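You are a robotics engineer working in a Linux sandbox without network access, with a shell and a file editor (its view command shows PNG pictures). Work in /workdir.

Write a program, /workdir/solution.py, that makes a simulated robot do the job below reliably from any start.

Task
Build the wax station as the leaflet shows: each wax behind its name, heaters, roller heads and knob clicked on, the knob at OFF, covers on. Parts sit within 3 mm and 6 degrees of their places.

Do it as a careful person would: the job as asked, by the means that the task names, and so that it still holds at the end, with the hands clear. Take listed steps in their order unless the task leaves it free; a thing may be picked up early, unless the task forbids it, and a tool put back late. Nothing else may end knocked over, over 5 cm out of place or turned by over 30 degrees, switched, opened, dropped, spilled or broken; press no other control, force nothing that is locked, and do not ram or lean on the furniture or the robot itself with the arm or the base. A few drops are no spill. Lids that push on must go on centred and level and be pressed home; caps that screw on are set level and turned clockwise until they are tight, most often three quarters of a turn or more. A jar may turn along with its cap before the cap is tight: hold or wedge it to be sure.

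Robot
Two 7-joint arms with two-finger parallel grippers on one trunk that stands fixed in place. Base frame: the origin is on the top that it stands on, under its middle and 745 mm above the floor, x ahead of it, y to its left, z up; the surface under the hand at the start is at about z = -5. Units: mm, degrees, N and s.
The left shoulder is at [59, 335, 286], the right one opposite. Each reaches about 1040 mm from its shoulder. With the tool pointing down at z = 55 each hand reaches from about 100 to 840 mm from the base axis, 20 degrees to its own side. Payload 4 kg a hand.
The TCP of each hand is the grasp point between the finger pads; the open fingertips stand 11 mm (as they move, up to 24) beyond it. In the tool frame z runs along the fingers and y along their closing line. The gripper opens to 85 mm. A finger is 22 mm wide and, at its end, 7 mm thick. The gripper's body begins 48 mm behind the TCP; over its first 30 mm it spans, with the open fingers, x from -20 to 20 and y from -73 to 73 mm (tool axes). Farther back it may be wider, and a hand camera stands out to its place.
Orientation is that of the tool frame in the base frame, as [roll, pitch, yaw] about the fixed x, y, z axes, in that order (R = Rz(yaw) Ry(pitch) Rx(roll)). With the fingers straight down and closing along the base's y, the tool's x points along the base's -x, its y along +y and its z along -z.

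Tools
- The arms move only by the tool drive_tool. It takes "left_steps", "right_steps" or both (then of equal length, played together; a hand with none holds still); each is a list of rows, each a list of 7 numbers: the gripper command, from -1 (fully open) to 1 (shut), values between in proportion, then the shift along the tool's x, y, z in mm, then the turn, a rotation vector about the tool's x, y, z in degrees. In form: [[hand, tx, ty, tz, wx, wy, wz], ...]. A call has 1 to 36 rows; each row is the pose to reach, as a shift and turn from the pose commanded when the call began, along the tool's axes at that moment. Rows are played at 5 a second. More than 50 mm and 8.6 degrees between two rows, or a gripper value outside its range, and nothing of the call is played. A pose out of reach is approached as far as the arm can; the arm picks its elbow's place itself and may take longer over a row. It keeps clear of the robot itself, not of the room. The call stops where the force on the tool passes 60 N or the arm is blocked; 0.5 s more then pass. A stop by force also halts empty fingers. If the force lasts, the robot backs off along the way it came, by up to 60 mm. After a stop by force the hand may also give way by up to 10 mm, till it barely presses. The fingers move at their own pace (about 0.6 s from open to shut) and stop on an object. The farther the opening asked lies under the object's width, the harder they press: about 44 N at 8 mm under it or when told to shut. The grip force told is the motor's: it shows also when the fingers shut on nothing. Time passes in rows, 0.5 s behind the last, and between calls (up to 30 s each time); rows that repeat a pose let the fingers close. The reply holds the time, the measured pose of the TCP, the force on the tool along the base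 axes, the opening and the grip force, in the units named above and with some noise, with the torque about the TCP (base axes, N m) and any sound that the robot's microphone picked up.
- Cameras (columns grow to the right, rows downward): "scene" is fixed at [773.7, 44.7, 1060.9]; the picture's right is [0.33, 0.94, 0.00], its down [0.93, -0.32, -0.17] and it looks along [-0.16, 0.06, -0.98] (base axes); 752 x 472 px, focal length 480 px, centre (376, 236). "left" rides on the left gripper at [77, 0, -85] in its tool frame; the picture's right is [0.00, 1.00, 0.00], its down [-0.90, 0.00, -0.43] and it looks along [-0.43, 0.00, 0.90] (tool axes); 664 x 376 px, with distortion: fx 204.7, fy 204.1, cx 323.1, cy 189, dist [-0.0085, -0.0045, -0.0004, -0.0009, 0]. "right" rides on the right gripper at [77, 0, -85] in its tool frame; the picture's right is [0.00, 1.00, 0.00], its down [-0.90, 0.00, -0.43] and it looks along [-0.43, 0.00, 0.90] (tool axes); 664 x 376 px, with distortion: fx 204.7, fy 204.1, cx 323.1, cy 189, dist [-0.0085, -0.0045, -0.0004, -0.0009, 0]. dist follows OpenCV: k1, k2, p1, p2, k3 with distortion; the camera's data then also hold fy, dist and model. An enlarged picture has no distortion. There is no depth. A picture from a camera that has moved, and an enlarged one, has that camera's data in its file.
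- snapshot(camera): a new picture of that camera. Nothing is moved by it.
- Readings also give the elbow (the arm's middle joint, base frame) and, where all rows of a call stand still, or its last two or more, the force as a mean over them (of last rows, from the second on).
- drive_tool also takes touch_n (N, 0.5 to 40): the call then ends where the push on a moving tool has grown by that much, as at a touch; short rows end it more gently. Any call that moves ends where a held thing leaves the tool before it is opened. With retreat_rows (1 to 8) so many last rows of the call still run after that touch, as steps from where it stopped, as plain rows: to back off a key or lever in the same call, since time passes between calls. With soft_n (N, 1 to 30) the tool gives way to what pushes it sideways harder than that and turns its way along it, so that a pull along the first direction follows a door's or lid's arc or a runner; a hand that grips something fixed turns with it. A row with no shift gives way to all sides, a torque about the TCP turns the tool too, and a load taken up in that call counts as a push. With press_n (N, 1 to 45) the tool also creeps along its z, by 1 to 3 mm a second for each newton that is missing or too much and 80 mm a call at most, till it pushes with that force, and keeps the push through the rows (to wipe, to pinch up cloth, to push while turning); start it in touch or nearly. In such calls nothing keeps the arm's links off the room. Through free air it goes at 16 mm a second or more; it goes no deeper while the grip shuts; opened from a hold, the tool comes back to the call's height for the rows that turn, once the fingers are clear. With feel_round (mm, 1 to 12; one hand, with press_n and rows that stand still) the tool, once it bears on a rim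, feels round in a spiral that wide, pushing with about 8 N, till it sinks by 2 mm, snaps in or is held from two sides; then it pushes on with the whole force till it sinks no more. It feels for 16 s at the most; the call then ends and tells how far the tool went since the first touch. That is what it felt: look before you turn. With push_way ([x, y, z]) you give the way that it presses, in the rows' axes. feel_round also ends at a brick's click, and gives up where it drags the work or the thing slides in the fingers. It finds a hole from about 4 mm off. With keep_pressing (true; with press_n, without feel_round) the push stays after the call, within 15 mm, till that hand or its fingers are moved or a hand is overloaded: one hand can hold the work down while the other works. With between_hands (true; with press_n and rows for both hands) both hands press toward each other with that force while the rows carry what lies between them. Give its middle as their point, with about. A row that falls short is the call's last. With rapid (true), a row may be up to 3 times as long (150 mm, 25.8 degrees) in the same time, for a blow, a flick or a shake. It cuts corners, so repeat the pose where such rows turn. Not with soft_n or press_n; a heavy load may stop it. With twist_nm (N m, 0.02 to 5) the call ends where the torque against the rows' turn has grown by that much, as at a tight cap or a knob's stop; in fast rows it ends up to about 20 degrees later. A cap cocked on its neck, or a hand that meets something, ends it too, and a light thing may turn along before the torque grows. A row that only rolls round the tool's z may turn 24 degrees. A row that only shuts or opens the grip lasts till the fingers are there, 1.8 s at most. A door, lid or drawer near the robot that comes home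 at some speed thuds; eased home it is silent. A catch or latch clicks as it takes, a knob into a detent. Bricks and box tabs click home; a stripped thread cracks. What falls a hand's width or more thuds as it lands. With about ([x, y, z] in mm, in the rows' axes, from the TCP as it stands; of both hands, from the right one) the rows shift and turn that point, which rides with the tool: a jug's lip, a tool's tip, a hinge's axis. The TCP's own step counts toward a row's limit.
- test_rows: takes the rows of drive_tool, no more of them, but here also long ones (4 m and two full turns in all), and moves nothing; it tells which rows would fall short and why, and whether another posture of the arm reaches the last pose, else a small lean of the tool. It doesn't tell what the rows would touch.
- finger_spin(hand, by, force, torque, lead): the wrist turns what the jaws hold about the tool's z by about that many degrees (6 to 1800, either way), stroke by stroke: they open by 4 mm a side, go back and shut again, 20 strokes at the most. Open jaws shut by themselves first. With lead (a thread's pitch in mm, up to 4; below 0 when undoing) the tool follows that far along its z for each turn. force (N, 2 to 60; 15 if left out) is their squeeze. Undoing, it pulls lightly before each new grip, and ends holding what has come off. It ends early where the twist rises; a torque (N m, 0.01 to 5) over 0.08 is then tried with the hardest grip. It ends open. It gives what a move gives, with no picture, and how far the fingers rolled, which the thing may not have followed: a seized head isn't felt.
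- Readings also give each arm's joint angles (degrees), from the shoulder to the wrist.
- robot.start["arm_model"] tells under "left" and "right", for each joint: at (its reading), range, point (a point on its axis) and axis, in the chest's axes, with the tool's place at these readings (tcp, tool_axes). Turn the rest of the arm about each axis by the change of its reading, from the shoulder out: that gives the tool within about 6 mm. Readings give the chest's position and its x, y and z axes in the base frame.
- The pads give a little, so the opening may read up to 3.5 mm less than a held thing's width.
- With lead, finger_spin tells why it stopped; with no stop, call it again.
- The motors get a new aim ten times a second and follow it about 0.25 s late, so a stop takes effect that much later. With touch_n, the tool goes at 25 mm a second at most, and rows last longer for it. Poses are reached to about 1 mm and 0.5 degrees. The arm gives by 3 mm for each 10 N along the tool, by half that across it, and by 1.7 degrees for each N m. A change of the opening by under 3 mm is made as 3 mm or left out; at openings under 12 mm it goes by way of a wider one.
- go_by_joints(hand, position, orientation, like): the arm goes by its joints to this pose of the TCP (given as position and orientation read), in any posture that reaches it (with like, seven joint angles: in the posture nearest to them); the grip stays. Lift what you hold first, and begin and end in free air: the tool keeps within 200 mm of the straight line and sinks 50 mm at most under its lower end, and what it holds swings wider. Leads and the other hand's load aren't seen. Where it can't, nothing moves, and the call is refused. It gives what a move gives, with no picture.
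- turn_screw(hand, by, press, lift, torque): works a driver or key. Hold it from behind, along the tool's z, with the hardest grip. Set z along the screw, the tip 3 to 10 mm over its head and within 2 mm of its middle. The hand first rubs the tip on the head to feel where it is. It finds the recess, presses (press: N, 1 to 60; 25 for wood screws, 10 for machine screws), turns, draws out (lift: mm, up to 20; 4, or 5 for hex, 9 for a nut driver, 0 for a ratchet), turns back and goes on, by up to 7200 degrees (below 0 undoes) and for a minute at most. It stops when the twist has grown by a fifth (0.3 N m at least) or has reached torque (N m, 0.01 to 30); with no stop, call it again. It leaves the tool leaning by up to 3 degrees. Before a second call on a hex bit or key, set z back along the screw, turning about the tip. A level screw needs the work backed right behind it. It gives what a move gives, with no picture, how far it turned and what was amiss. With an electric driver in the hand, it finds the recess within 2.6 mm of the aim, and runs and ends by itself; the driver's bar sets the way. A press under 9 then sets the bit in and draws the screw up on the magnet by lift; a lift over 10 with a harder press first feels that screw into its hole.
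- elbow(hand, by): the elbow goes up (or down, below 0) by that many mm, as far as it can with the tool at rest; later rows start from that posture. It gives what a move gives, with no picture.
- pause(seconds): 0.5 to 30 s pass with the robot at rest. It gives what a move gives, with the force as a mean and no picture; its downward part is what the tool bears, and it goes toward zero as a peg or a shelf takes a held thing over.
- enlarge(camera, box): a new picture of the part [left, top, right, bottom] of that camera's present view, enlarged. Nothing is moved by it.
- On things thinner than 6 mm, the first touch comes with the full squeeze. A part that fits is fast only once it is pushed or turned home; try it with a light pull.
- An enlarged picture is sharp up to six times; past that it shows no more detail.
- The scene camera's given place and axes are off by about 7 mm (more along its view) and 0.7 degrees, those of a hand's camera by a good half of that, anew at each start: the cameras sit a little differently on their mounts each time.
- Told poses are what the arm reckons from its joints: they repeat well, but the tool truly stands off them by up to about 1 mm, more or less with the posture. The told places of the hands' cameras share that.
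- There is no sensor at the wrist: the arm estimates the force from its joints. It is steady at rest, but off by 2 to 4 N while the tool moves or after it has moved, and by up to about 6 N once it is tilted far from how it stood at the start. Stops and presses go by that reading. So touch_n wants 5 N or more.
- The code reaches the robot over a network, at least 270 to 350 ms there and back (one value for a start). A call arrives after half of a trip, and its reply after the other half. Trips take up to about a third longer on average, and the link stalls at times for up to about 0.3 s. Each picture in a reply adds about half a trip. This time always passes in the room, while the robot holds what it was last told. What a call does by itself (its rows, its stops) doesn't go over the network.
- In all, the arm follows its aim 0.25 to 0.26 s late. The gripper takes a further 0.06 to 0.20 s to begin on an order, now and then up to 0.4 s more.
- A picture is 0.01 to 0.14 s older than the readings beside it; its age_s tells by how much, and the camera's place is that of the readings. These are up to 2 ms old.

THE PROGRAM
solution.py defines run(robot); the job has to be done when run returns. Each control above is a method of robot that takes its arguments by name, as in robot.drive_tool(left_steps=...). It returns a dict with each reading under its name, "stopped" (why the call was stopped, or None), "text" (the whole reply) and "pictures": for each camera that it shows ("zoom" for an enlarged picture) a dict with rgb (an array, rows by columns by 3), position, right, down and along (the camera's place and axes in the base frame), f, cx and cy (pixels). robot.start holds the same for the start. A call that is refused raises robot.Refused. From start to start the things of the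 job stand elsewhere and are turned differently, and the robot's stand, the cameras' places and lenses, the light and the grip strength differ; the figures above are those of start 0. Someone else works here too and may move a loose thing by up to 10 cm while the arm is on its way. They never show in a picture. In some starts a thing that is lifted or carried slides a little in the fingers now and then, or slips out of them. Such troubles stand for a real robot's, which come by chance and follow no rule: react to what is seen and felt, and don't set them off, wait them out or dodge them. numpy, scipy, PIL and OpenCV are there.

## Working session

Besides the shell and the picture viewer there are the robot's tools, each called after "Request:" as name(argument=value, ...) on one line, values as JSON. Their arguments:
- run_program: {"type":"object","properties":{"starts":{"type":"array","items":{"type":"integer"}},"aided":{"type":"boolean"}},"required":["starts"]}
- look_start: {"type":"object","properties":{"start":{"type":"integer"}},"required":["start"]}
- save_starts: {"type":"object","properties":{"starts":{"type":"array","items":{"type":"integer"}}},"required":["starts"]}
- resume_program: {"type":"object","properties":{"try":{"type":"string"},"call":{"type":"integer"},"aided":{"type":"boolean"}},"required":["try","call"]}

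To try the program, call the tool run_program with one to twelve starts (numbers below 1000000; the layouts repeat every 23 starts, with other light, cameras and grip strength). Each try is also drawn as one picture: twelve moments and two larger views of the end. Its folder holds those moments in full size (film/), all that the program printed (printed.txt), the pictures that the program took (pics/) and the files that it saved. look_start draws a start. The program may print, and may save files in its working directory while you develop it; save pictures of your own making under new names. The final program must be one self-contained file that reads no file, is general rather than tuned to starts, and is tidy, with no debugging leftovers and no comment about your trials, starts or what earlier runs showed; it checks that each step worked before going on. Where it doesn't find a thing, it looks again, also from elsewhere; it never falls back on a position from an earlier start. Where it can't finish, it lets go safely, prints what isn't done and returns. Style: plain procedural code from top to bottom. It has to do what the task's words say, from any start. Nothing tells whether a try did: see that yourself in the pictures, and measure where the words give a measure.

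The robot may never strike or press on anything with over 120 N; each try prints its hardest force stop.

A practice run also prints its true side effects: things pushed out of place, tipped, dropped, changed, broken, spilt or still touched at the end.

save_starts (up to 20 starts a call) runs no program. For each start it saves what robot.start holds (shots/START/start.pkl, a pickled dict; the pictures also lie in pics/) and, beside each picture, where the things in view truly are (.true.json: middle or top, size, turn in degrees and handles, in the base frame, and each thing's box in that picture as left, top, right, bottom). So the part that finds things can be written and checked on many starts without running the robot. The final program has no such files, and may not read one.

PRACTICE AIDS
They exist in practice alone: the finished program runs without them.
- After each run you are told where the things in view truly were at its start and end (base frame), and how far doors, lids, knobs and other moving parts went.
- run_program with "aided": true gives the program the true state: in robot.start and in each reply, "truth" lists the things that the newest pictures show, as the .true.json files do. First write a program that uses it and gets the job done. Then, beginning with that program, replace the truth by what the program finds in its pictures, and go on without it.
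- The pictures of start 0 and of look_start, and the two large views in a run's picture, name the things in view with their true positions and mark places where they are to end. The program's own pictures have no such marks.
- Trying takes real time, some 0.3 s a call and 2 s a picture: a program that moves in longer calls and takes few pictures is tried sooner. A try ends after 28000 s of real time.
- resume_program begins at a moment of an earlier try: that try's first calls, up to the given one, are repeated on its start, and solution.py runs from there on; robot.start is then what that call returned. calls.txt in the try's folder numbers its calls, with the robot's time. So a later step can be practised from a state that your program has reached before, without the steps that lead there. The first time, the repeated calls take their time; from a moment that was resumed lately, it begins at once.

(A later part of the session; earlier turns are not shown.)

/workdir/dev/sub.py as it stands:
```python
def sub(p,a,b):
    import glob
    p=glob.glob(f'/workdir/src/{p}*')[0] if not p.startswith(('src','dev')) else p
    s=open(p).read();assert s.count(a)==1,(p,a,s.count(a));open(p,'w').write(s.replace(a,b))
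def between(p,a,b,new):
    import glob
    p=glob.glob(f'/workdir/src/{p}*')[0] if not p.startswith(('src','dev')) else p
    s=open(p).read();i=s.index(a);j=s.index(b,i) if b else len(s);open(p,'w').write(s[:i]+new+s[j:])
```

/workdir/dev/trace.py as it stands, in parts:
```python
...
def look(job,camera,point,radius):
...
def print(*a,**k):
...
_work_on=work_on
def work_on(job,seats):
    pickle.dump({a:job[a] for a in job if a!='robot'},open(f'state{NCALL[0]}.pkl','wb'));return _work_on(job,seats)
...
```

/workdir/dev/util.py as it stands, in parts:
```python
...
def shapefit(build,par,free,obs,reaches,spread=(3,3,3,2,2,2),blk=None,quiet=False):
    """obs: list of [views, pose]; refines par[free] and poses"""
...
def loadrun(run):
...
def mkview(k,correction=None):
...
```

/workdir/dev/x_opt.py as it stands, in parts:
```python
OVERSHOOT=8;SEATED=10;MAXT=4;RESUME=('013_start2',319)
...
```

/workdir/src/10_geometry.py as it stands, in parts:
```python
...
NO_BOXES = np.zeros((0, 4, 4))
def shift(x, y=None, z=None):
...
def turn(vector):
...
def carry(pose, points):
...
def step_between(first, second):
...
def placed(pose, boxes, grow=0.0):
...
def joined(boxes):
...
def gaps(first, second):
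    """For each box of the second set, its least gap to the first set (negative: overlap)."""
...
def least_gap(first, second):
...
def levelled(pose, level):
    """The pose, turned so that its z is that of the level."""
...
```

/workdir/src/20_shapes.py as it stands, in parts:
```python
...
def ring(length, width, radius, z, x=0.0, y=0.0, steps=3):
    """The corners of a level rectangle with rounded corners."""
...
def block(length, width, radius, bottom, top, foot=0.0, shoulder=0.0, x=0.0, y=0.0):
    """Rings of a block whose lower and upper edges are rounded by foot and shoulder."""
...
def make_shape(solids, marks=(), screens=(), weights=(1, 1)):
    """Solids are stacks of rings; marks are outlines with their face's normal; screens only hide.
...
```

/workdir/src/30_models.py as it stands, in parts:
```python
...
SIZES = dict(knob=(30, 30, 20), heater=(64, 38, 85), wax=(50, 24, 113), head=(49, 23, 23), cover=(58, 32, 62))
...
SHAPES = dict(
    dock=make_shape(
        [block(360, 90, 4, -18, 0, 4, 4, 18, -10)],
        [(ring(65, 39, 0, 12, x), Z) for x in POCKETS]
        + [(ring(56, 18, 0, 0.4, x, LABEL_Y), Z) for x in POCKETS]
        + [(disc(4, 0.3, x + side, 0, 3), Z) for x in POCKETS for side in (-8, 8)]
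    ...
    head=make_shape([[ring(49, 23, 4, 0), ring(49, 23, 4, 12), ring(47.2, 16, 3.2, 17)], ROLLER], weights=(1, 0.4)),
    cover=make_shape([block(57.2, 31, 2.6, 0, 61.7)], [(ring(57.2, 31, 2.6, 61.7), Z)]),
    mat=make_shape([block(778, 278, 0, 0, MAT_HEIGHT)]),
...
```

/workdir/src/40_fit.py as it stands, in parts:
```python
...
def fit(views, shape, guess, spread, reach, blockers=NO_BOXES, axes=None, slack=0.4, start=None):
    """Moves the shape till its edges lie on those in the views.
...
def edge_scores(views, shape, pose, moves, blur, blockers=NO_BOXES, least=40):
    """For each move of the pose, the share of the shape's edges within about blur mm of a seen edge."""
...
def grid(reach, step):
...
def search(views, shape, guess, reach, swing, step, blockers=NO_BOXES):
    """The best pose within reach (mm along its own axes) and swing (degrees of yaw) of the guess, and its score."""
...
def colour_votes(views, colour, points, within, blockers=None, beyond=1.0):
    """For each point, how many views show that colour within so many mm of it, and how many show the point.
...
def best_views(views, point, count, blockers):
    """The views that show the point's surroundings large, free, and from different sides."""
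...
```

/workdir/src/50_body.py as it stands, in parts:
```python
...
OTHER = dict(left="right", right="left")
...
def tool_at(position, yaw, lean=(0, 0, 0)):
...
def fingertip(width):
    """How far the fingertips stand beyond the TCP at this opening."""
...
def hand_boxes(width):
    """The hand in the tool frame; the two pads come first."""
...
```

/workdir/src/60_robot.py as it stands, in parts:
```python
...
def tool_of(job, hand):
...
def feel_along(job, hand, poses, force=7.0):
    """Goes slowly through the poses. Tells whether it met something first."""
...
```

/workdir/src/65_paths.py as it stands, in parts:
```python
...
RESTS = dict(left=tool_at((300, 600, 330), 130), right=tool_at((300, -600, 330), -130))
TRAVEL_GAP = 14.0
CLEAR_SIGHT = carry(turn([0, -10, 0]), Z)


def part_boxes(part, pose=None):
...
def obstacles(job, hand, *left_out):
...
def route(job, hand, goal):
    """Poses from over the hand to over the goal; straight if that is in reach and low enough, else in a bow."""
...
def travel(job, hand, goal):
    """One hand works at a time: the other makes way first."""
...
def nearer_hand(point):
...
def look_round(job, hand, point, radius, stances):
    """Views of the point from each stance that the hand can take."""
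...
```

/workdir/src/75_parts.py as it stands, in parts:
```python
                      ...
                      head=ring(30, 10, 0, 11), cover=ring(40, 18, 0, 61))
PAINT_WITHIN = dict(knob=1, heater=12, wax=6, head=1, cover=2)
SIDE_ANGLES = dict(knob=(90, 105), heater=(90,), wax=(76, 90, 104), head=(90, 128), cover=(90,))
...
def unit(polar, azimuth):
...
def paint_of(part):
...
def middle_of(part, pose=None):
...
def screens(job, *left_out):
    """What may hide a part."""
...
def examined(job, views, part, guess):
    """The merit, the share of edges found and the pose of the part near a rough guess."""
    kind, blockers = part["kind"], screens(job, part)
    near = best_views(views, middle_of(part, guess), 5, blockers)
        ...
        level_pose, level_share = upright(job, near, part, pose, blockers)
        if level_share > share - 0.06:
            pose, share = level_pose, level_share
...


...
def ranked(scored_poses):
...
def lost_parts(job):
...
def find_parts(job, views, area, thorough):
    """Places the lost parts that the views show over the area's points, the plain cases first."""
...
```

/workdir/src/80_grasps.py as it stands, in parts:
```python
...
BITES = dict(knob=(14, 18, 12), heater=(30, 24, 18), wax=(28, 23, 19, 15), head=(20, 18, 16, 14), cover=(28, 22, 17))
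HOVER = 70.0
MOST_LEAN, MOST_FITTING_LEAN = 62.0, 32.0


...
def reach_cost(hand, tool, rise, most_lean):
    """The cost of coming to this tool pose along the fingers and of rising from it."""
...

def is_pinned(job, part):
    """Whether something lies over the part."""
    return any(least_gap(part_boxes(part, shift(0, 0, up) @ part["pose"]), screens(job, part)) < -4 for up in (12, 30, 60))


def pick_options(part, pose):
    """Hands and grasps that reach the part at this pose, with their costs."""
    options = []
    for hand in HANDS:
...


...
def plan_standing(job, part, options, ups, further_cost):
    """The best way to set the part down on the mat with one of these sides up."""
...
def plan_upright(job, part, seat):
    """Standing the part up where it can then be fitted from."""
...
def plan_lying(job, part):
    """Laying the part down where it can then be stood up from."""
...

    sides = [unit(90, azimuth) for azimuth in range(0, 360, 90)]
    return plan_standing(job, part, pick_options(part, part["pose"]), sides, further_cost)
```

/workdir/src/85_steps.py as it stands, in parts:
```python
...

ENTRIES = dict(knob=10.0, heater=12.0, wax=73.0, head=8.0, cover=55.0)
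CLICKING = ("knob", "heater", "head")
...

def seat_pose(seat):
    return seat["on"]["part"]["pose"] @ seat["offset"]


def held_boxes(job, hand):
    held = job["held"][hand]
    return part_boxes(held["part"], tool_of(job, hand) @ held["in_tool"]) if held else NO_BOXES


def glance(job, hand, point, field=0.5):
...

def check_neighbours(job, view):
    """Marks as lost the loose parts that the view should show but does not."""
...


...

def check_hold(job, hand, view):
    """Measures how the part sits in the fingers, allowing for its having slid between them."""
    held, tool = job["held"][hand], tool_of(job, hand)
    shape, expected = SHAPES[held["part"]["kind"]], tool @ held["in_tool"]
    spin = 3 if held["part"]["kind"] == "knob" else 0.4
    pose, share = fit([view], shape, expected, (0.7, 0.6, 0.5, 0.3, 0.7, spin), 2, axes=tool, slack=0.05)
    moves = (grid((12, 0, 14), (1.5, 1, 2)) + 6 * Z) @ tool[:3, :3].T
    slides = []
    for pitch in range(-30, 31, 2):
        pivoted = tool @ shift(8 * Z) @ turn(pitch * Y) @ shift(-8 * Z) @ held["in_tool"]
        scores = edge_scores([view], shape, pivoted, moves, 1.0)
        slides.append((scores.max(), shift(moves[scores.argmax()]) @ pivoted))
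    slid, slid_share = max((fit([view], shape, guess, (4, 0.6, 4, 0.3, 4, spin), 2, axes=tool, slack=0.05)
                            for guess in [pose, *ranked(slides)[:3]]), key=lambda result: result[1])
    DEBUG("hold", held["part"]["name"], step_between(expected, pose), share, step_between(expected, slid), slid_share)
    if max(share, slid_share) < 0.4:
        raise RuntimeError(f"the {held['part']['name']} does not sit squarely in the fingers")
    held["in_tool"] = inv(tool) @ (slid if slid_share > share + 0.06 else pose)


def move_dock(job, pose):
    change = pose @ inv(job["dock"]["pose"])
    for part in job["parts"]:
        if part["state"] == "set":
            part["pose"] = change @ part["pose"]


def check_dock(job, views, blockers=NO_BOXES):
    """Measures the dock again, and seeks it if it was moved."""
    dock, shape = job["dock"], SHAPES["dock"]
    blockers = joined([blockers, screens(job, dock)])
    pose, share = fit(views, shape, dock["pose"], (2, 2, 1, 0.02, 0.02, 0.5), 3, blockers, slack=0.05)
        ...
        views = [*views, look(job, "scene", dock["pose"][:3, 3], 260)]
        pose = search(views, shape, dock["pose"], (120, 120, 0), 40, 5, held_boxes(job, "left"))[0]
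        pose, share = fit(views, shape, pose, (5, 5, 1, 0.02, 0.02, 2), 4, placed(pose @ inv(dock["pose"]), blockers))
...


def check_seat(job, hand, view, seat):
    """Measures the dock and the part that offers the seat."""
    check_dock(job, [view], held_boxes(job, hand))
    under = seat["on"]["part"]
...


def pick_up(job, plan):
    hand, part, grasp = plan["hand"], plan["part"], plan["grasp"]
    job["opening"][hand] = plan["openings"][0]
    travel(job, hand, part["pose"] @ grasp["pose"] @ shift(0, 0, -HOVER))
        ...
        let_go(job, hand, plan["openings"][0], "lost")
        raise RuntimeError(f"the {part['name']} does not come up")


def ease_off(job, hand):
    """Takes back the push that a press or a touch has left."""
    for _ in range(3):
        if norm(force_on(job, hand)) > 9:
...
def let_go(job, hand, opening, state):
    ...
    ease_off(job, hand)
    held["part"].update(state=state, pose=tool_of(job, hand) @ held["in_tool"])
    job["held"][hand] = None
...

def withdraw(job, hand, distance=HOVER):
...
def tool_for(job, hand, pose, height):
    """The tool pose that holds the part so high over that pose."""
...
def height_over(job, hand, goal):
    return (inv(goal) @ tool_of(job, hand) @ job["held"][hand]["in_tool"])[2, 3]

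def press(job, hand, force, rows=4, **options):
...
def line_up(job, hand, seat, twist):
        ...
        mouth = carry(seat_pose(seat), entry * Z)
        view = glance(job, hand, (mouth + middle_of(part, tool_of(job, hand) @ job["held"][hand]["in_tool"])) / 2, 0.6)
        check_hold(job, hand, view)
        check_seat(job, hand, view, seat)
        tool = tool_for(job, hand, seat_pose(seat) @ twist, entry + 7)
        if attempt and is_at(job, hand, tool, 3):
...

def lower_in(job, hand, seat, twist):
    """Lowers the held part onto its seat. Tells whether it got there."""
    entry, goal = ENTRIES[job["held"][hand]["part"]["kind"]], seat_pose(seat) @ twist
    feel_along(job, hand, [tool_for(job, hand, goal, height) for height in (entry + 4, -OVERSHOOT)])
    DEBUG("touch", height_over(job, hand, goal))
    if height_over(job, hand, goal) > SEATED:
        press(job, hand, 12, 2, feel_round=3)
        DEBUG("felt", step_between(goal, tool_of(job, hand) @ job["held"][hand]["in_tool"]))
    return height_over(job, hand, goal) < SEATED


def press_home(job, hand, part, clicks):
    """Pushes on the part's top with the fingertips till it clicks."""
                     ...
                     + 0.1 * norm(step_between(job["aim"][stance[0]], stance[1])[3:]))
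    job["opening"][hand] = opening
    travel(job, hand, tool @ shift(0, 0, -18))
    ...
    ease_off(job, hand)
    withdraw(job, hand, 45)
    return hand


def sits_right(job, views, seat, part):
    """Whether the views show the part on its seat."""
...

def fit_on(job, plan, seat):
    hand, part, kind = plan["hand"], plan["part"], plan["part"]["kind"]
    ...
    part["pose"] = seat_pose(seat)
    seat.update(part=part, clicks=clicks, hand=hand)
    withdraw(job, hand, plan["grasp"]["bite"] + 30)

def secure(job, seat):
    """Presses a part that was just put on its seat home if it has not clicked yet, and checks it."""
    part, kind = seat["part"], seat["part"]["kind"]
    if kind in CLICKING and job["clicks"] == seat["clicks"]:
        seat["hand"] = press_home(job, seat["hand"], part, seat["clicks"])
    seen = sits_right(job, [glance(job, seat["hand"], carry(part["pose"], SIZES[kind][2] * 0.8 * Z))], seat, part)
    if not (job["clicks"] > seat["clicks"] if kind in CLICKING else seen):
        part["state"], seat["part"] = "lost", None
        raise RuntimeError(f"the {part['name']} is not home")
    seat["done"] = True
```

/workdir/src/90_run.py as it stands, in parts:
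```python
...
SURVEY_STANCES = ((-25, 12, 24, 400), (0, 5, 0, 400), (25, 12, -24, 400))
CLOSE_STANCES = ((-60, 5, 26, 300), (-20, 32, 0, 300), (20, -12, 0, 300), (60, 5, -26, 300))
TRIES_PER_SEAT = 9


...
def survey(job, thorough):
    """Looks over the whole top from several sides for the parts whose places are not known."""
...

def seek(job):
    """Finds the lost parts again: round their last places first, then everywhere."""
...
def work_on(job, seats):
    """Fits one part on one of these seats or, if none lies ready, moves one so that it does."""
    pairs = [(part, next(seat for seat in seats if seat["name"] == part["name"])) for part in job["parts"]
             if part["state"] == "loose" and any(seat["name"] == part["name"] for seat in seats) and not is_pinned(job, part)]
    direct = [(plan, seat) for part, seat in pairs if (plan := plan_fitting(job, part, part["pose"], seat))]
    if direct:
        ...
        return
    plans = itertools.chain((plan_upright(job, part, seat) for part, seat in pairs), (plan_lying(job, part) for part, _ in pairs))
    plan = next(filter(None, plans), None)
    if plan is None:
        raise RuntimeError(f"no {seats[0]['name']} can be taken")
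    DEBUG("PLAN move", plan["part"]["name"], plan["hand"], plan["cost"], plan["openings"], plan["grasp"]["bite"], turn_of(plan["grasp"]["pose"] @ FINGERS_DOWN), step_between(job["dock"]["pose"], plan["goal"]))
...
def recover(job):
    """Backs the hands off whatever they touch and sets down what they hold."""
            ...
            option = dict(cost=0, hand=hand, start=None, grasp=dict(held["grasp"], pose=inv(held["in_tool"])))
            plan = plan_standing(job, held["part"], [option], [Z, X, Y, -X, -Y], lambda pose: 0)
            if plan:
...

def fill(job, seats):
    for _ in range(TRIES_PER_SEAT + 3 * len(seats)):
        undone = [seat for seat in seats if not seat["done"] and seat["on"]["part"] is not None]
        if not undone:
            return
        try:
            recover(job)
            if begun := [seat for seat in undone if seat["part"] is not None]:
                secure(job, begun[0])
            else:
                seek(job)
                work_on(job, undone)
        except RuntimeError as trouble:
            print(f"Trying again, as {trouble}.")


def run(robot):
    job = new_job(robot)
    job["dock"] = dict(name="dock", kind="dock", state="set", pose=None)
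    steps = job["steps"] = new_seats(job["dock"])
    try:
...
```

View /workdir/pics/a.png

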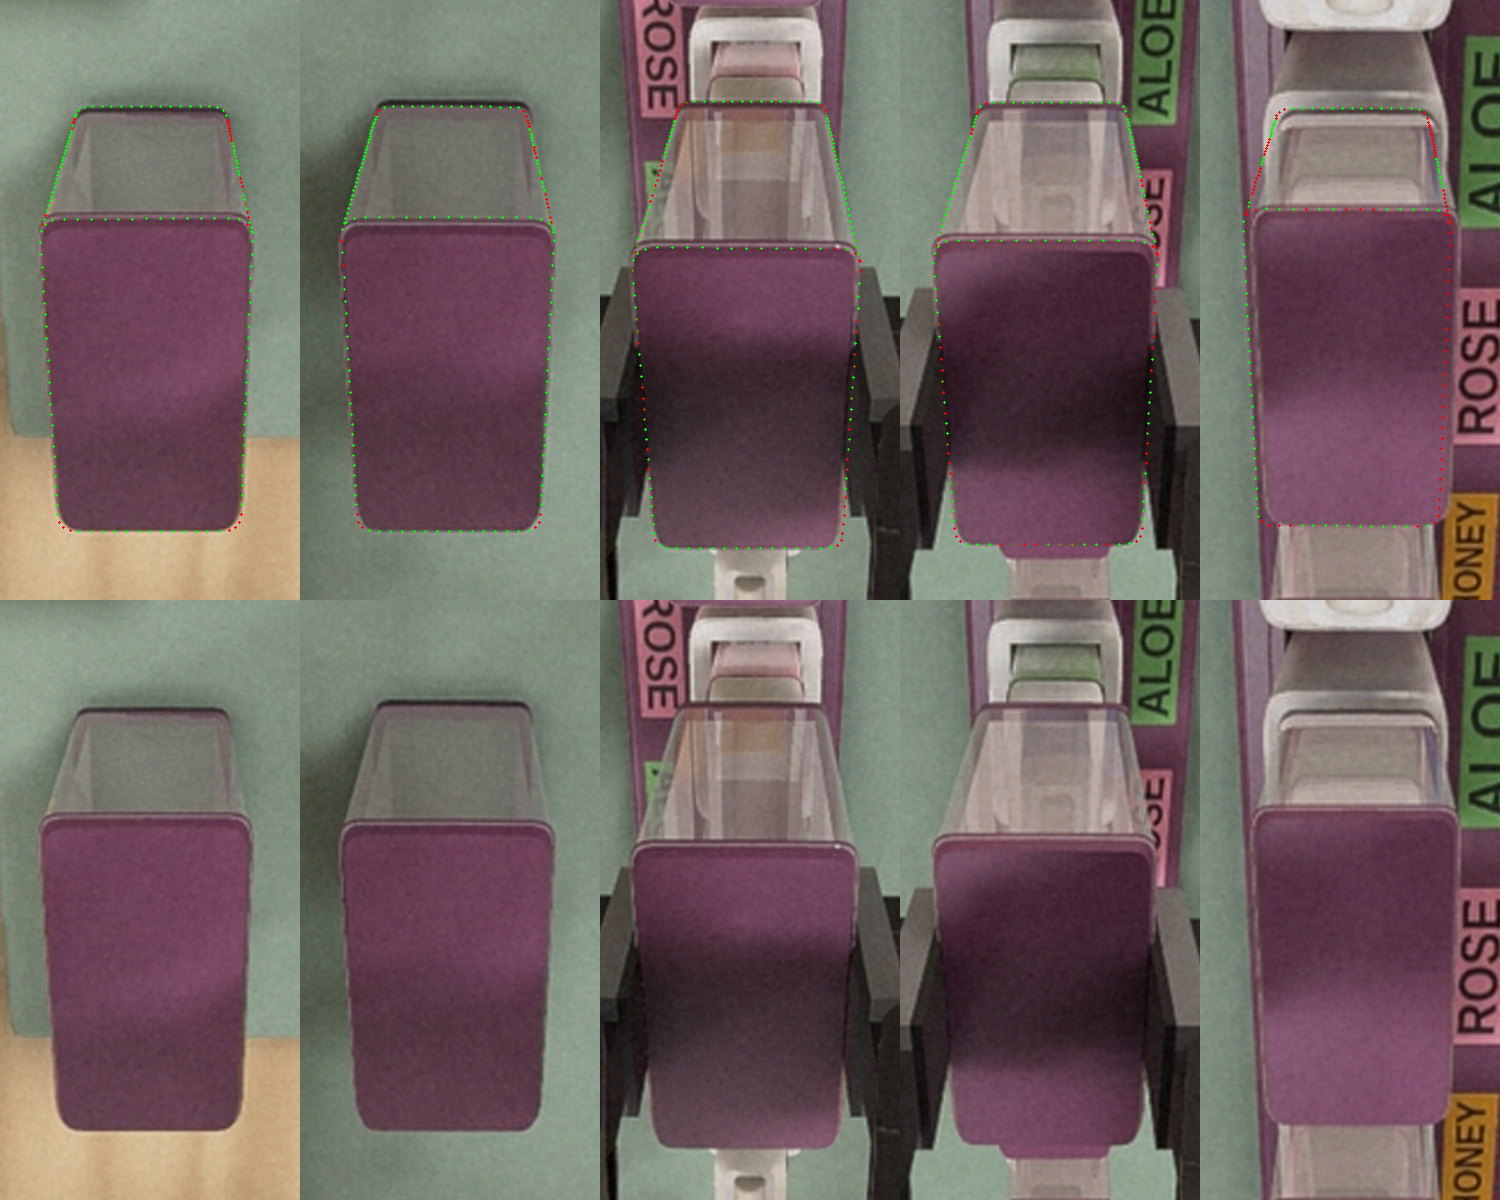

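```bash
cd /workdir && cat > /tmp/t5.py <<'E'
exec(open('/workdir/dev/util.py').read())
obs=[];blk=[]
L=loadrun('014*');L0=loadrun('013*')
J0=pickle.loads(L['views'][29]['state'])
far=[mkview(L0['views'][n]) for n in range(59,70) if L0['views'][n]['camera']!='scene']
for ns in ((29,30),(36,37),(41,42),(46,47)):
    k=L['views'][ns[0]];J=pickle.loads(k['state'])
    p=min([p for p in J0['parts'] if p['kind']=='cover'],key=lambda p:norm(p['pose'][:3,3]-k['tool'][:3,3]))
    T=levelled(p['pose']@shift(0,0,60),J['table'])@shift(0,0,-60);T=T@shift(0,0,8-(inv(J['table'])@T)[2,3])
    vs=[mkview(L['views'][n]) for n in ns]
    B=screens(J0,p)
    obs.append([vs+best_views(far,middle_of(p),4,B),T]);blk.append(B)
def build(p):
    return make_shape([block(p['L'],p['W'],p['R'],0,p['H'])],[(ring(p['l'],p['w'],p['r'],p['h']),Z)])
par=dict(L=58,W=32,R=4,H=61.5,l=57,w=31,r=3.8,h=61.8)
def build(p):
    return make_shape([[ring(p['L'],p['W'],p['R'],0),ring(p['l'],p['w'],p['r'],p['h'])]],[(ring(p['l'],p['w'],p['r'],p['h']),Z)])
del par['H']
par=shapefit(build,par,list(par),obs,[1.5,1,.7,.7,.5,.5,.5,.5],spread=(2,2,.2,.02,.02,3),blk=blk)
sh=build(par)
for o,B in zip(obs,blk):
    print(o[1][:3,3])
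    for v in o[0][:2]:
        for s in (sh,SHAPES['cover']):
            P,q=fit([v],s,o[1],(4,4,4,3,3,3),2,B,slack=.05);print('  ',step_between(o[1],P).round(1),round(q,2),end='')
        print()
E
python3 /tmp/t5.py
```

```text
q [0.87 0.84 0.91 0.87]
{'L': (59.01, 0.46), 'W': (29.37, 0.46), 'R': (0.01, 0.25), 'l': (58.12, 0.07), 'w': (31.73, 0.04), 'r': (4.02, 0.13), 'h': (60.36, 0.14)}
[571.19 273.64   2.94]
   [ 0.8 -0.1  0.8  0.  -0.4 -0.2] 0.91   [-1.4 -0.1 -0.5 -0.   1.8 -0.2] 0.89
   [-0.1 -0.1  0.1 -0.1 -0.1  0. ] 0.86   [ 0.9  0.3  0.3  0.2  0.1 -0. ] 0.88
[561.9  182.51   2.61]
   [-0.1  0.1  0.7  0.3 -0.5  0.1] 0.95   [-1.4 -0.1  0.1  0.   1.7  0.1] 0.94
   [ 0.1 -0.2 -0.1 -0.   0.1  0. ] 0.93   [-1.   0.1  0.5  0.2  0.   0. ] 0.9
[635.85 266.97   3.  ]
   [-0.4  0.2  0.1  0.3  0.2  0. ] 0.94   [-1.7  0.4  1.6  0.4  0.2  0. ] 0.96
   [ 0.3 -0.4 -0.3  0.   0.2  0.1] 0.94   [-0.8 -0.2  0.4  0.1  0.1  0. ] 0.92
[626.42 175.66   2.76]
   [-0.5  0.4  0.6  0.5 -0.1 -0. ] 0.94   [-1.7  0.7  2.   0.6 -0.1 -0.1] 0.95
   [ 0.2 -0.3 -0.3  0.1  0.2  0. ] 0.94   [-1.  -0.   0.5  0.3  0.1 -0. ] 0.94
```

```bash
cd /workdir && python3 - <<'E'
s=open('/tmp/t5.py').read()
s=s.replace("del par['H']","""del par['H']
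def build(p):
    return make_shape([[ring(p['l'],p['w'],4,p['b']),ring(p['l'],p['w'],4,p['h'])]],[(ring(p['l'],p['w'],4,p['h']),Z)])
par=dict(l=58,w=31.8,h=60.5,b=0.)""")
open('/tmp/t5.py','w').write(s)
E
python3 /tmp/t5.py
```

```text
q [0.84 0.77 0.89 0.83]
{'l': (58.17, 0.06), 'w': (31.69, 0.04), 'h': (60.57, 0.16), 'b': (-0.78, 0.24)}
[571.22 273.64   2.86]
   [ 1.   0.2  0.8  0.3 -0.5 -0.2] 0.91   [-1.4 -0.1 -0.4 -0.   1.8 -0.2] 0.89
   [-0.   0.3 -0.   0.3 -0.2  0. ] 0.89   [ 0.9  0.3  0.4  0.2  0.1 -0. ] 0.88
[561.92 182.43   2.59]
   [-0.4  0.1  0.7  0.3 -0.2  0.1] 0.95   [-1.4 -0.1  0.1  0.   1.8  0.1] 0.94
   [-0.  -0.2 -0.1 -0.1  0.3  0.1] 0.93   [-0.9  0.2  0.5  0.2  0.   0. ] 0.9
[635.9  266.93   2.96]
   [-0.7  0.3  0.1  0.4  0.5 -0. ] 0.96   [-1.6  0.5  1.6  0.5  0.2 -0. ] 0.95
   [ 0.1 -0.5 -0.4 -0.1  0.4  0. ] 0.95   [-0.8 -0.2  0.5  0.1  0.1  0. ] 0.92
[626.38 175.61   2.76]
   [-0.7  0.4  0.6  0.5  0.1 -0. ] 0.94   [-1.7  0.6  2.   0.6 -0.1 -0.1] 0.95
   [-0.  -0.4 -0.4  0.1  0.4  0. ] 0.95   [-0.9 -0.1  0.5  0.3  0.1 -0. ] 0.94
```

```bash
cd /workdir && python3 - <<'E'
exec(open('dev/sub.py').read())
sub('30','cover=make_shape([block(57.2, 31, 2.6, 0, 61.7)], [(ring(57.2, 31, 2.6, 61.7), Z)]),','cover=make_shape([[ring(58.2, 31.7, 4, z) for z in (-0.5, 60.5)]], [(ring(58.2, 31.7, 4, 60.5), Z)]),')
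sub('75','level_share > share - 0.06','level_share > share - 0.12')
between('80','def is_pinned','def pick_options','''def is_pinned(job, part):
    """Whether something lies over the part. What it is fitted on does not count."""
    others = screens(job, part)
    others = others[gaps(part_boxes(part), others) > -5]
    return any(least_gap(part_boxes(part, shift(0, 0, up) @ part["pose"]), others) < -4 for up in (12, 30, 60))


''')
s=open('src/80_grasps.py').read()
s=s.replace('''    sides = [unit(90, azimuth) for azimuth in range(0, 360, 90)]
    return plan_standing(job, part, pick_options(part, part["pose"]), sides, further_cost)
''','''    return plan_standing(job, part, pick_options(part, part["pose"]), SIDES, further_cost)


def plan_clearing(job, part):
    """Moving the nearest loose thing out of the part's way."""
    def distance(other, pose=None):
        return least_gap(part_boxes(part), part_boxes(other, pose))

    others = [other for other in job["parts"] if other["state"] == "loose" and other is not part]
    for other, ups in itertools.product(sorted(others, key=distance), ([Z], SIDES)):
        if distance(other) < 60 and not is_pinned(job, other):
            plan = plan_standing(job, other, pick_options(other, other["pose"]), ups,
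                                 lambda pose: 0 if distance(other, pose) > 70 else np.inf)
            if plan:
                return plan
    return None
''').replace('HOVER = 70.0\n','HOVER = 70.0\nSIDES = (Y, -Y, X, -X)\n')
open('src/80_grasps.py','w').write(s)
between('85','ENTRIES =','def seat_pose','''ENTRIES = dict(knob=10, heater=12, wax=73, head=8, cover=55)  # how far over its seat a part begins to engage
FIRST_STOPS = dict(knob=6, heater=7, wax=6, head=9.5, cover=5)  # a part that stops higher than this has caught on a rim
PUSHES = dict(knob=(22,), heater=(24, 36), wax=(10,), head=(18, 27, 35), cover=(8,))
CLICKING = ("knob", "heater", "head")
PRESS_OPENINGS = dict(knob=0, heater=24, head=0)


''')
between('85','def check_hold','def move_dock','''def check_hold(job, hand, view):
    """Measures how the part sits in the fingers: as gripped, slid down, or askew. Tells whether it was seen."""
    held, tool = job["held"][hand], tool_of(job, hand)
    shape, spin = SHAPES[held["part"]["kind"]], 3 if held["part"]["kind"] == "knob" else 0.4
    down = np.cross(tool[:3, 1], np.cross(tool[:3, 1], Z))
    readings = []
    for doubt, moves, pitches, (aside, along, tipped) in (
            (0.0, np.zeros((1, 3)), [0], (0.7, 0.5, 0.7)),
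            (0.05, np.outer(range(2, 26), down), [0], (0.7, 2, 0.7)),
            (0.14, (grid((18, 0, 14), (1.5, 1, 2)) + 6 * Z) @ tool[:3, :3].T, range(-40, 41, 2), (4, 4, 4))):
        guesses = []
        for pitch in pitches:
            pivoted = tool @ shift(8 * Z) @ turn(pitch * Y) @ shift(-8 * Z) @ held["in_tool"]
            scores = edge_scores([view], shape, pivoted, moves, 1.0)
            guesses.append((scores.max(), shift(moves[scores.argmax()]) @ pivoted))
        for guess in ranked(guesses)[:3]:
            pose, share = fit([view], shape, guess, (aside, 0.6, along, 0.3, tipped, spin), 2, axes=tool, slack=0.05)
            readings.append((share - doubt, pose))
    merit, pose = max(readings, key=lambda reading: reading[0])
    DEBUG("hold", held["part"]["name"], step_between(tool @ held["in_tool"], pose), np.array([r[0] * 10 for r in readings]))
    if merit > 0.36:
        held["in_tool"] = inv(tool) @ pose
    return merit > 0.36


''')
sub('85','''def held_boxes(job, hand):
    held = job["held"][hand]
    return part_boxes(held["part"], tool_of(job, hand) @ held["in_tool"]) if held else NO_BOXES
''','''def held_pose(job, hand):
    return tool_of(job, hand) @ job["held"][hand]["in_tool"]


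def held_boxes(job):
    return joined([part_boxes(held["part"], held_pose(job, hand)) for hand, held in job["held"].items() if held])
''')
s=open('src/85_steps.py').read()
s=s.replace('def check_dock(job, views, blockers=NO_BOXES):','def check_dock(job, views):').replace('joined([blockers, screens(job, dock)])','joined([held_boxes(job), screens(job, dock)])')
s=s.replace('held_boxes(job, "left")','held_boxes(job)').replace('check_dock(job, [view], held_boxes(job, hand))','check_dock(job, [view])').replace('held_boxes(job, hand)','held_boxes(job)')
s=s.replace('def check_seat(job, hand, view, seat)','def check_seat(job, view, seat)')
s=s.replace('''        raise RuntimeError(f"the {part['name']} does not come up")
''','''        raise RuntimeError(f"the {part['name']} does not come up")
    if not check_hold(job, hand, glance(job, hand, middle_of(part, held_pose(job, hand)))):
        feel_along(job, hand, [shift(0, 0, -12) @ job["aim"][hand]])
        let_go(job, hand, plan["openings"][0], "lost")
        raise RuntimeError(f"the {part['name']} does not sit squarely in the fingers")
''')
s=s.replace('pose=tool_of(job, hand) @ held["in_tool"])','pose=held_pose(job, hand))')
s=s.replace('(inv(goal) @ tool_of(job, hand) @ job["held"][hand]["in_tool"])','(inv(goal) @ held_pose(job, hand))')
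s=s.replace('''middle_of(part, tool_of(job, hand) @ job["held"][hand]["in_tool"])) / 2, 0.6)
        check_hold(job, hand, view)
        check_seat(job, hand, view, seat)
''','''middle_of(part, held_pose(job, hand))) / 2, 0.6)
        if not check_hold(job, hand, view):
            raise RuntimeError(f"the {part['name']} has shifted in the fingers")
        check_seat(job, view, seat)
        if norm(carry(seat_pose(seat), entry * Z) - mouth) > 6:
            travel(job, hand, tool_for(job, hand, seat_pose(seat) @ twist, entry + 30))
''')
s=s.replace('-OVERSHOOT)','-8)')
open('src/85_steps.py','w').write(s)
between('85','def lower_in','def press_home','''def lower_in(job, hand, seat, twist):
    """Lowers the held part onto its seat, feeling round if it catches. Tells whether it got there."""
    kind, goal = job["held"][hand]["part"]["kind"], seat_pose(seat) @ twist
    feel_along(job, hand, [tool_for(job, hand, goal, height) for height in (ENTRIES[kind] + 4, -8)])
    DEBUG("touch", step_between(goal, held_pose(job, hand)))
    if height_over(job, hand, goal) > FIRST_STOPS[kind]:
        press(job, hand, 12, 2, feel_round=3)
        DEBUG("felt", step_between(goal, held_pose(job, hand)))
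    return height_over(job, hand, goal) < FIRST_STOPS[kind]


''')
between('85','def sits_right','def fit_on','''def seen_on(job, views, seat, part):
    """The part's pose on or just over the seat, if the views show it there."""
    shape, blockers = SHAPES[part["kind"]], screens(job, part)
    rise = 4 if part["kind"] in CLICKING else 0
    guess = search(views, shape, seat_pose(seat) @ shift(rise * Z), (3, 3, rise), 4, 0.7, blockers)[0]
    pose, share = fit(views, shape, guess, (1, 1, 0.3 + rise, 0.2, 0.2, 2), 1, blockers, slack=0.05 * len(views))
    votes, voters = colour_votes(views, paint_of(part), carry(pose, TOP_POINTS[part["kind"]]), 1)
    DEBUG("sits", part["name"], step_between(seat_pose(seat), pose), share, votes.sum() / max(voters.sum(), 1))
    return pose if share > 0.48 and votes.sum() > 0.5 * voters.sum() else None


''')
between('85','def secure',None,'''def secure(job, seat):
    """Presses the part on this seat home if it has not clicked yet, and checks how it sits."""
    part, kind = seat["part"], seat["part"]["kind"]
    if kind in CLICKING and job["clicks"] == seat["clicks"]:
        press_home(job, part, seat["clicks"])
    if job["clicks"] == seat["clicks"]:
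        view = view_from_above(job, carry(part["pose"], SIZES[kind][2] * 0.8 * Z))
        check_seat(job, view, seat)
        pose = seen_on(job, [view], seat, part)
        if pose is None:
            part["state"], seat["part"] = "lost", None
            raise RuntimeError(f"the {part['name']} is not on its seat")
        miss = step_between(seat_pose(seat), pose)
        if kind in CLICKING or norm(miss[:3]) > 2.2 or norm(miss[3:]) > 4.5:
            part["state"], part["pose"], seat["part"] = "loose", pose, None
            raise RuntimeError(f"the {part['name']} is not home")
    seat["done"] = True
''')
sub('85','clicks=clicks, hand=hand)','clicks=clicks)')
between('85','def press_home','    job["opening"][hand] = opening','''def press_home(job, part, clicks):
    """Pushes on the part's top with the fingertips till it clicks."""
    opening, top = PRESS_OPENINGS[part["kind"]], SIZES[part["kind"]][2]

    def cost(hand, tool):
        room = least_gap(placed(tool, hand_boxes(opening)[2:]), obstacles(job, hand, part))
        way = step_between(job["aim"][hand], tool)
        return reach_cost(hand, tool, 30, 5) + 20 * max(0, 6 - room) + 0.1 * norm(way)

    stances = [(hand, part["pose"] @ tool_at((0, 0, top + fingertip(opening)), yaw))
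               for hand in HANDS for yaw in range(0, 360, 30 if part["kind"] == "knob" else 180)]
    hand, tool = min(stances, key=lambda stance: cost(*stance))
''')
sub('85','''    withdraw(job, hand, 45)
    return hand
''','''    withdraw(job, hand, 45)
''')
sub('85','''def check_neighbours''','''def view_from_above(job, point):
    """A view from the hand that is over the point, or from one that is sent there."""
    hand = min(HANDS, key=lambda one: norm(tool_of(job, one)[:3, 3] - point))
    if norm(carry(inv(tool_of(job, hand)), point) - 70 * Z) < 45:
        return glance(job, hand, point)
    for stance in CLOSE_STANCES:
        for view in look_round(job, nearer_hand(point), point, 90, [stance]):
            return view
    raise RuntimeError("no hand gets a view of the seat")


def check_neighbours''')
sub('90','CLOSE_STANCES = ((-60, 5, 26, 300), (-20, 32, 0, 300), (20, -12, 0, 300), (60, 5, -26, 300))\nTRIES_PER_SEAT = 9\n','MOST_MOVES, MOST_TROUBLES = 40, 12\n')
sub('65','TRAVEL_GAP = 14.0\n','TRAVEL_GAP = 14.0\nCLOSE_STANCES = ((-60, 5, 26, 300), (-20, 32, 0, 300), (20, -12, 0, 300), (60, 5, -26, 300))\n')
sub('75','PAINT_WITHIN =','''TOP_POINTS = dict(knob=ring(10, 10, 0, 18), heater=ring(57, 31, 0, 84), wax=ring(24, 6, 0, 111),
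                  head=ring(30, 8, 0, 16), cover=ring(40, 18, 0, 61))
PAINT_WITHIN =''')
between('90','def seek','def work_on','''def find_on_seats(job, views, part):
    """A part that slipped out over a seat may have dropped onto it."""
    for seat in itertools.chain(*job["steps"]):
        if seat["part"] is None and seat["on"]["part"] is not None and seat["name"].endswith(part["kind"]):
            if norm((seat_pose(seat) - part["pose"])[:2, 3]) < 30 and seen_on(job, views, seat, part) is not None:
                part.update(state="loose", pose=seat_pose(seat))
                if seat["name"] == part["name"]:
                    part["state"] = "set"
                    seat.update(part=part, clicks=job["clicks"])
                return


def seek(job):
    """Finds the lost parts again: round their last places first, then everywhere."""
    for part in lost_parts(job):
        if part["state"] == "lost" and part["pose"][:3, 3].any():
            last = np.clip(carry(inv(job["table"]), middle_of(part)), (-400, -150, 20), (520, 330, 60))
            last = carry(job["table"], last)
            views = look_round(job, nearer_hand(last), last, 150, CLOSE_STANCES) + [look(job, "scene", last, 200)]
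            check_dock(job, views)
            for view in views:
                check_neighbours(job, view)
            find_on_seats(job, views[:-1], part)
            for thorough in (False, True):
                find_parts(job, views, last + grid((170, 170, 0), (4, 4, 1)), thorough)
    for thorough in (False, True):
        if lost_parts(job):
            survey(job, thorough)


''')
sub('90','''    pairs = [(part, next(seat for seat in seats if seat["name"] == part["name"])) for part in job["parts"]
             if part["state"] == "loose" and any(seat["name"] == part["name"] for seat in seats) and not is_pinned(job, part)]
''','''    first_seats = {seat["name"]: seat for seat in reversed(seats)}
    wanted = [part for part in job["parts"] if part["state"] == "loose" and part["name"] in first_seats]
    pairs = [(part, first_seats[part["name"]]) for part in wanted if not is_pinned(job, part)]
''')
sub('90','''    plans = itertools.chain((plan_upright(job, part, seat) for part, seat in pairs), (plan_lying(job, part) for part, _ in pairs))
''','''    plans = itertools.chain((plan_upright(job, part, seat) for part, seat in pairs),
                            (plan_lying(job, part) for part, _ in pairs),
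                            (plan_clearing(job, part) for part in wanted))
''')
sub('90','[Z, X, Y, -X, -Y]','[Z, *SIDES]')
between('90','def fill','def run','''def fill(job, seats):
    """Works till each of these seats has its part."""
    troubles = 0
    for _ in range(MOST_MOVES):
        undone = [seat for seat in seats if not seat["done"] and seat["on"]["part"] is not None]
        if not undone or troubles == MOST_TROUBLES:
            return
        try:
            recover(job)
            seek(job)
            if begun := [seat for seat in undone if seat["part"] is not None]:
                secure(job, begun[0])
            else:
                work_on(job, undone)
        except RuntimeError as trouble:
            print(f"Trying again, as {trouble}.")
            troubles += 1


''')
E
cat > dev/m_plan.py <<'E'
# offline: plan the whole job from a state (run dir with state pickles, or survey log)
exec(open('/workdir/dev/util.py').read())
def DEBUG(*a):
    if str(a[0]).startswith('PLAN'): print(' ',*[round(float(x),1) if isinstance(x,(float,np.floating)) else x.round().astype(int).tolist() if isinstance(x,np.ndarray) else x for x in a],'%.1fs'%(time.time()-T0[0]))
T0=[0]
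def hop(job,hand,goal):
    poses=route(job,hand,goal);job['aim'][hand]=goal
def pick_up(job,plan):
    h=plan['hand'];job['aim'][OTHER[h]]=RESTS[OTHER[h]];job['opening'][h]=job['reading'][h+'_width']=plan['openings'][0]
    t=plan['start']@plan['grasp']['pose'];hop(job,h,t@shift(0,0,-HOVER));job['aim'][h]=shift(0,0,12)@t
    job['held'][h]=dict(part=plan['part'],in_tool=inv(plan['grasp']['pose']));plan['part']['state']='held';job['reading'][h+'_width']=plan['grasp']['span']
def put(job,plan,up,back):
    h=plan['hand'];hop(job,h,tool_for(job,h,plan['goal'],up));job['aim'][h]=tool_for(job,h,plan['goal'],0)@shift(0,0,-back)
    job['held'][h]=None;plan['part'].update(state='loose',pose=plan['goal'])
def set_down(job,plan): put(job,plan,25,HOVER)
def fit_on(job,plan,seat):
    put(job,plan,ENTRIES[plan['part']['kind']]+30,plan['grasp']['bite']+30);plan['part']['state']='set';seat.update(part=plan['part'],done=True)
for run in sys.argv[1:]:
    f=sorted(glob.glob(f'/workdir/runs/{run}*/state*.pkl')+glob.glob(f'/workdir/dev/states/{run}.pkl'),key=lambda f:(len(f),f))[0]
    job=pickle.load(open(f,'rb'));print(f);job['aim']=dict(RESTS)
    for seats in job['steps']:
        for _ in range(14):
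            undone=[s for s in seats if not s['done'] and s['on']['part'] is not None]
            if not undone: break
            T0[0]=time.time()
            try: work_on(job,undone)
            except RuntimeError as e:
                print('  !!!!',e);job['held']=dict.fromkeys(HANDS);break
E
cat dev/m_find.py
```

```text
exec(open('dev/util.py').read())
VERB=len(sys.argv)==2
def DEBUG(n,u,m,t,a,b):
    if VERB: print('   ',n,u,m.round(),round(t),np.round(a,2),np.round(b,2),round(time.time()-t0,1))
    SH.append((n,round(b,2)))
ims=[]
for r in sys.argv[1:]:
    L=loadrun('0*_start'+r if r.isdigit() else r);job=L['job'];job['room']={};SH=[]
    V=[mkview(k,job['correction']) for k in L['views'] if k['tag']!='true']
    ov=make_view(job['overview'],job['correction']['scene'])
    t0=time.time();map_room(job,[ov]+V);t1=time.time()-t0
    names=[w+' wax' for w in WAXES]+['heater']*4+['cover']*4+['head']*4+['knob']
    job['parts']+=[dict(name=n,kind=n.split()[-1],state='lost',pose=job['table']) for n in names]
    find_parts(job,V,carry(job['table'],grid((520,300,0),(4,4,1))+(100,100,0)),False)
    print(r,'room',round(t1,1),'all',round(time.time()-t0,1),'lost',[p['name'] for p in lost_parts(job)],' '.join(f'{n[:4]}{s:.2f}' for n,s in SH if s>.35))
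    i=int(r.split('start')[-1])%23
    for t in json.load(open(f'shots/{i}/pics/000_scene.true.json'))['things']:
        c=[middle_of(p)-t['centre'] for p in job['parts'] if p['state']=='loose' and p['name'] in t['name']]
        e=min(c,key=norm) if c else np.full(3,99)
        if norm(e)>2.5: print('  off',t['name'],t['centre'],e)
    ims.append(draw(ov,[(SHAPES[p['kind']],p['pose']) for p in job['parts'] if p['state']!='lost']));drawboxes(ims[-1],ov,joined([job['room'][n] for n in('tray','leaflet','mat','cloth')]),(0,0,255))
mont(ims,'pics/a.png',2 if len(ims)<5 else 3,1 if len(ims)<5 else .85)
```

```bash
cd /workdir && ls && wc -l src/*.py dev/*.py
```

```text
__pycache__
dev
mont.py
pics
runs
shots
solution.py
src
start0
    14 src/00_head.py
   132 src/10_geometry.py
    81 src/20_shapes.py
    54 src/30_models.py
   226 src/40_fit.py
    98 src/50_body.py
   119 src/60_robot.py
   152 src/65_paths.py
    78 src/70_room.py
   160 src/75_parts.py
   182 src/80_grasps.py
   310 src/85_steps.py
   174 src/90_run.py
    33 dev/ba0.py
    52 dev/core0.py
    22 dev/kin.py
    26 dev/m_arm.py
    22 dev/m_base.py
     9 dev/m_body.py
    20 dev/m_cal.py
    19 dev/m_cal2.py
     9 dev/m_col.py
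    22 dev/m_find.py
    12 dev/m_leaf.py
    33 dev/m_parts.py
    28 dev/m_plan.py
    33 dev/m_room.py
    19 dev/m_room2.py
     8 dev/sub.py
    54 dev/trace.py
    80 dev/util.py
    17 dev/v.py
    30 dev/x_gbj.py
    22 dev/x_opt.py
    29 dev/x_survey.py
  2379 total
```

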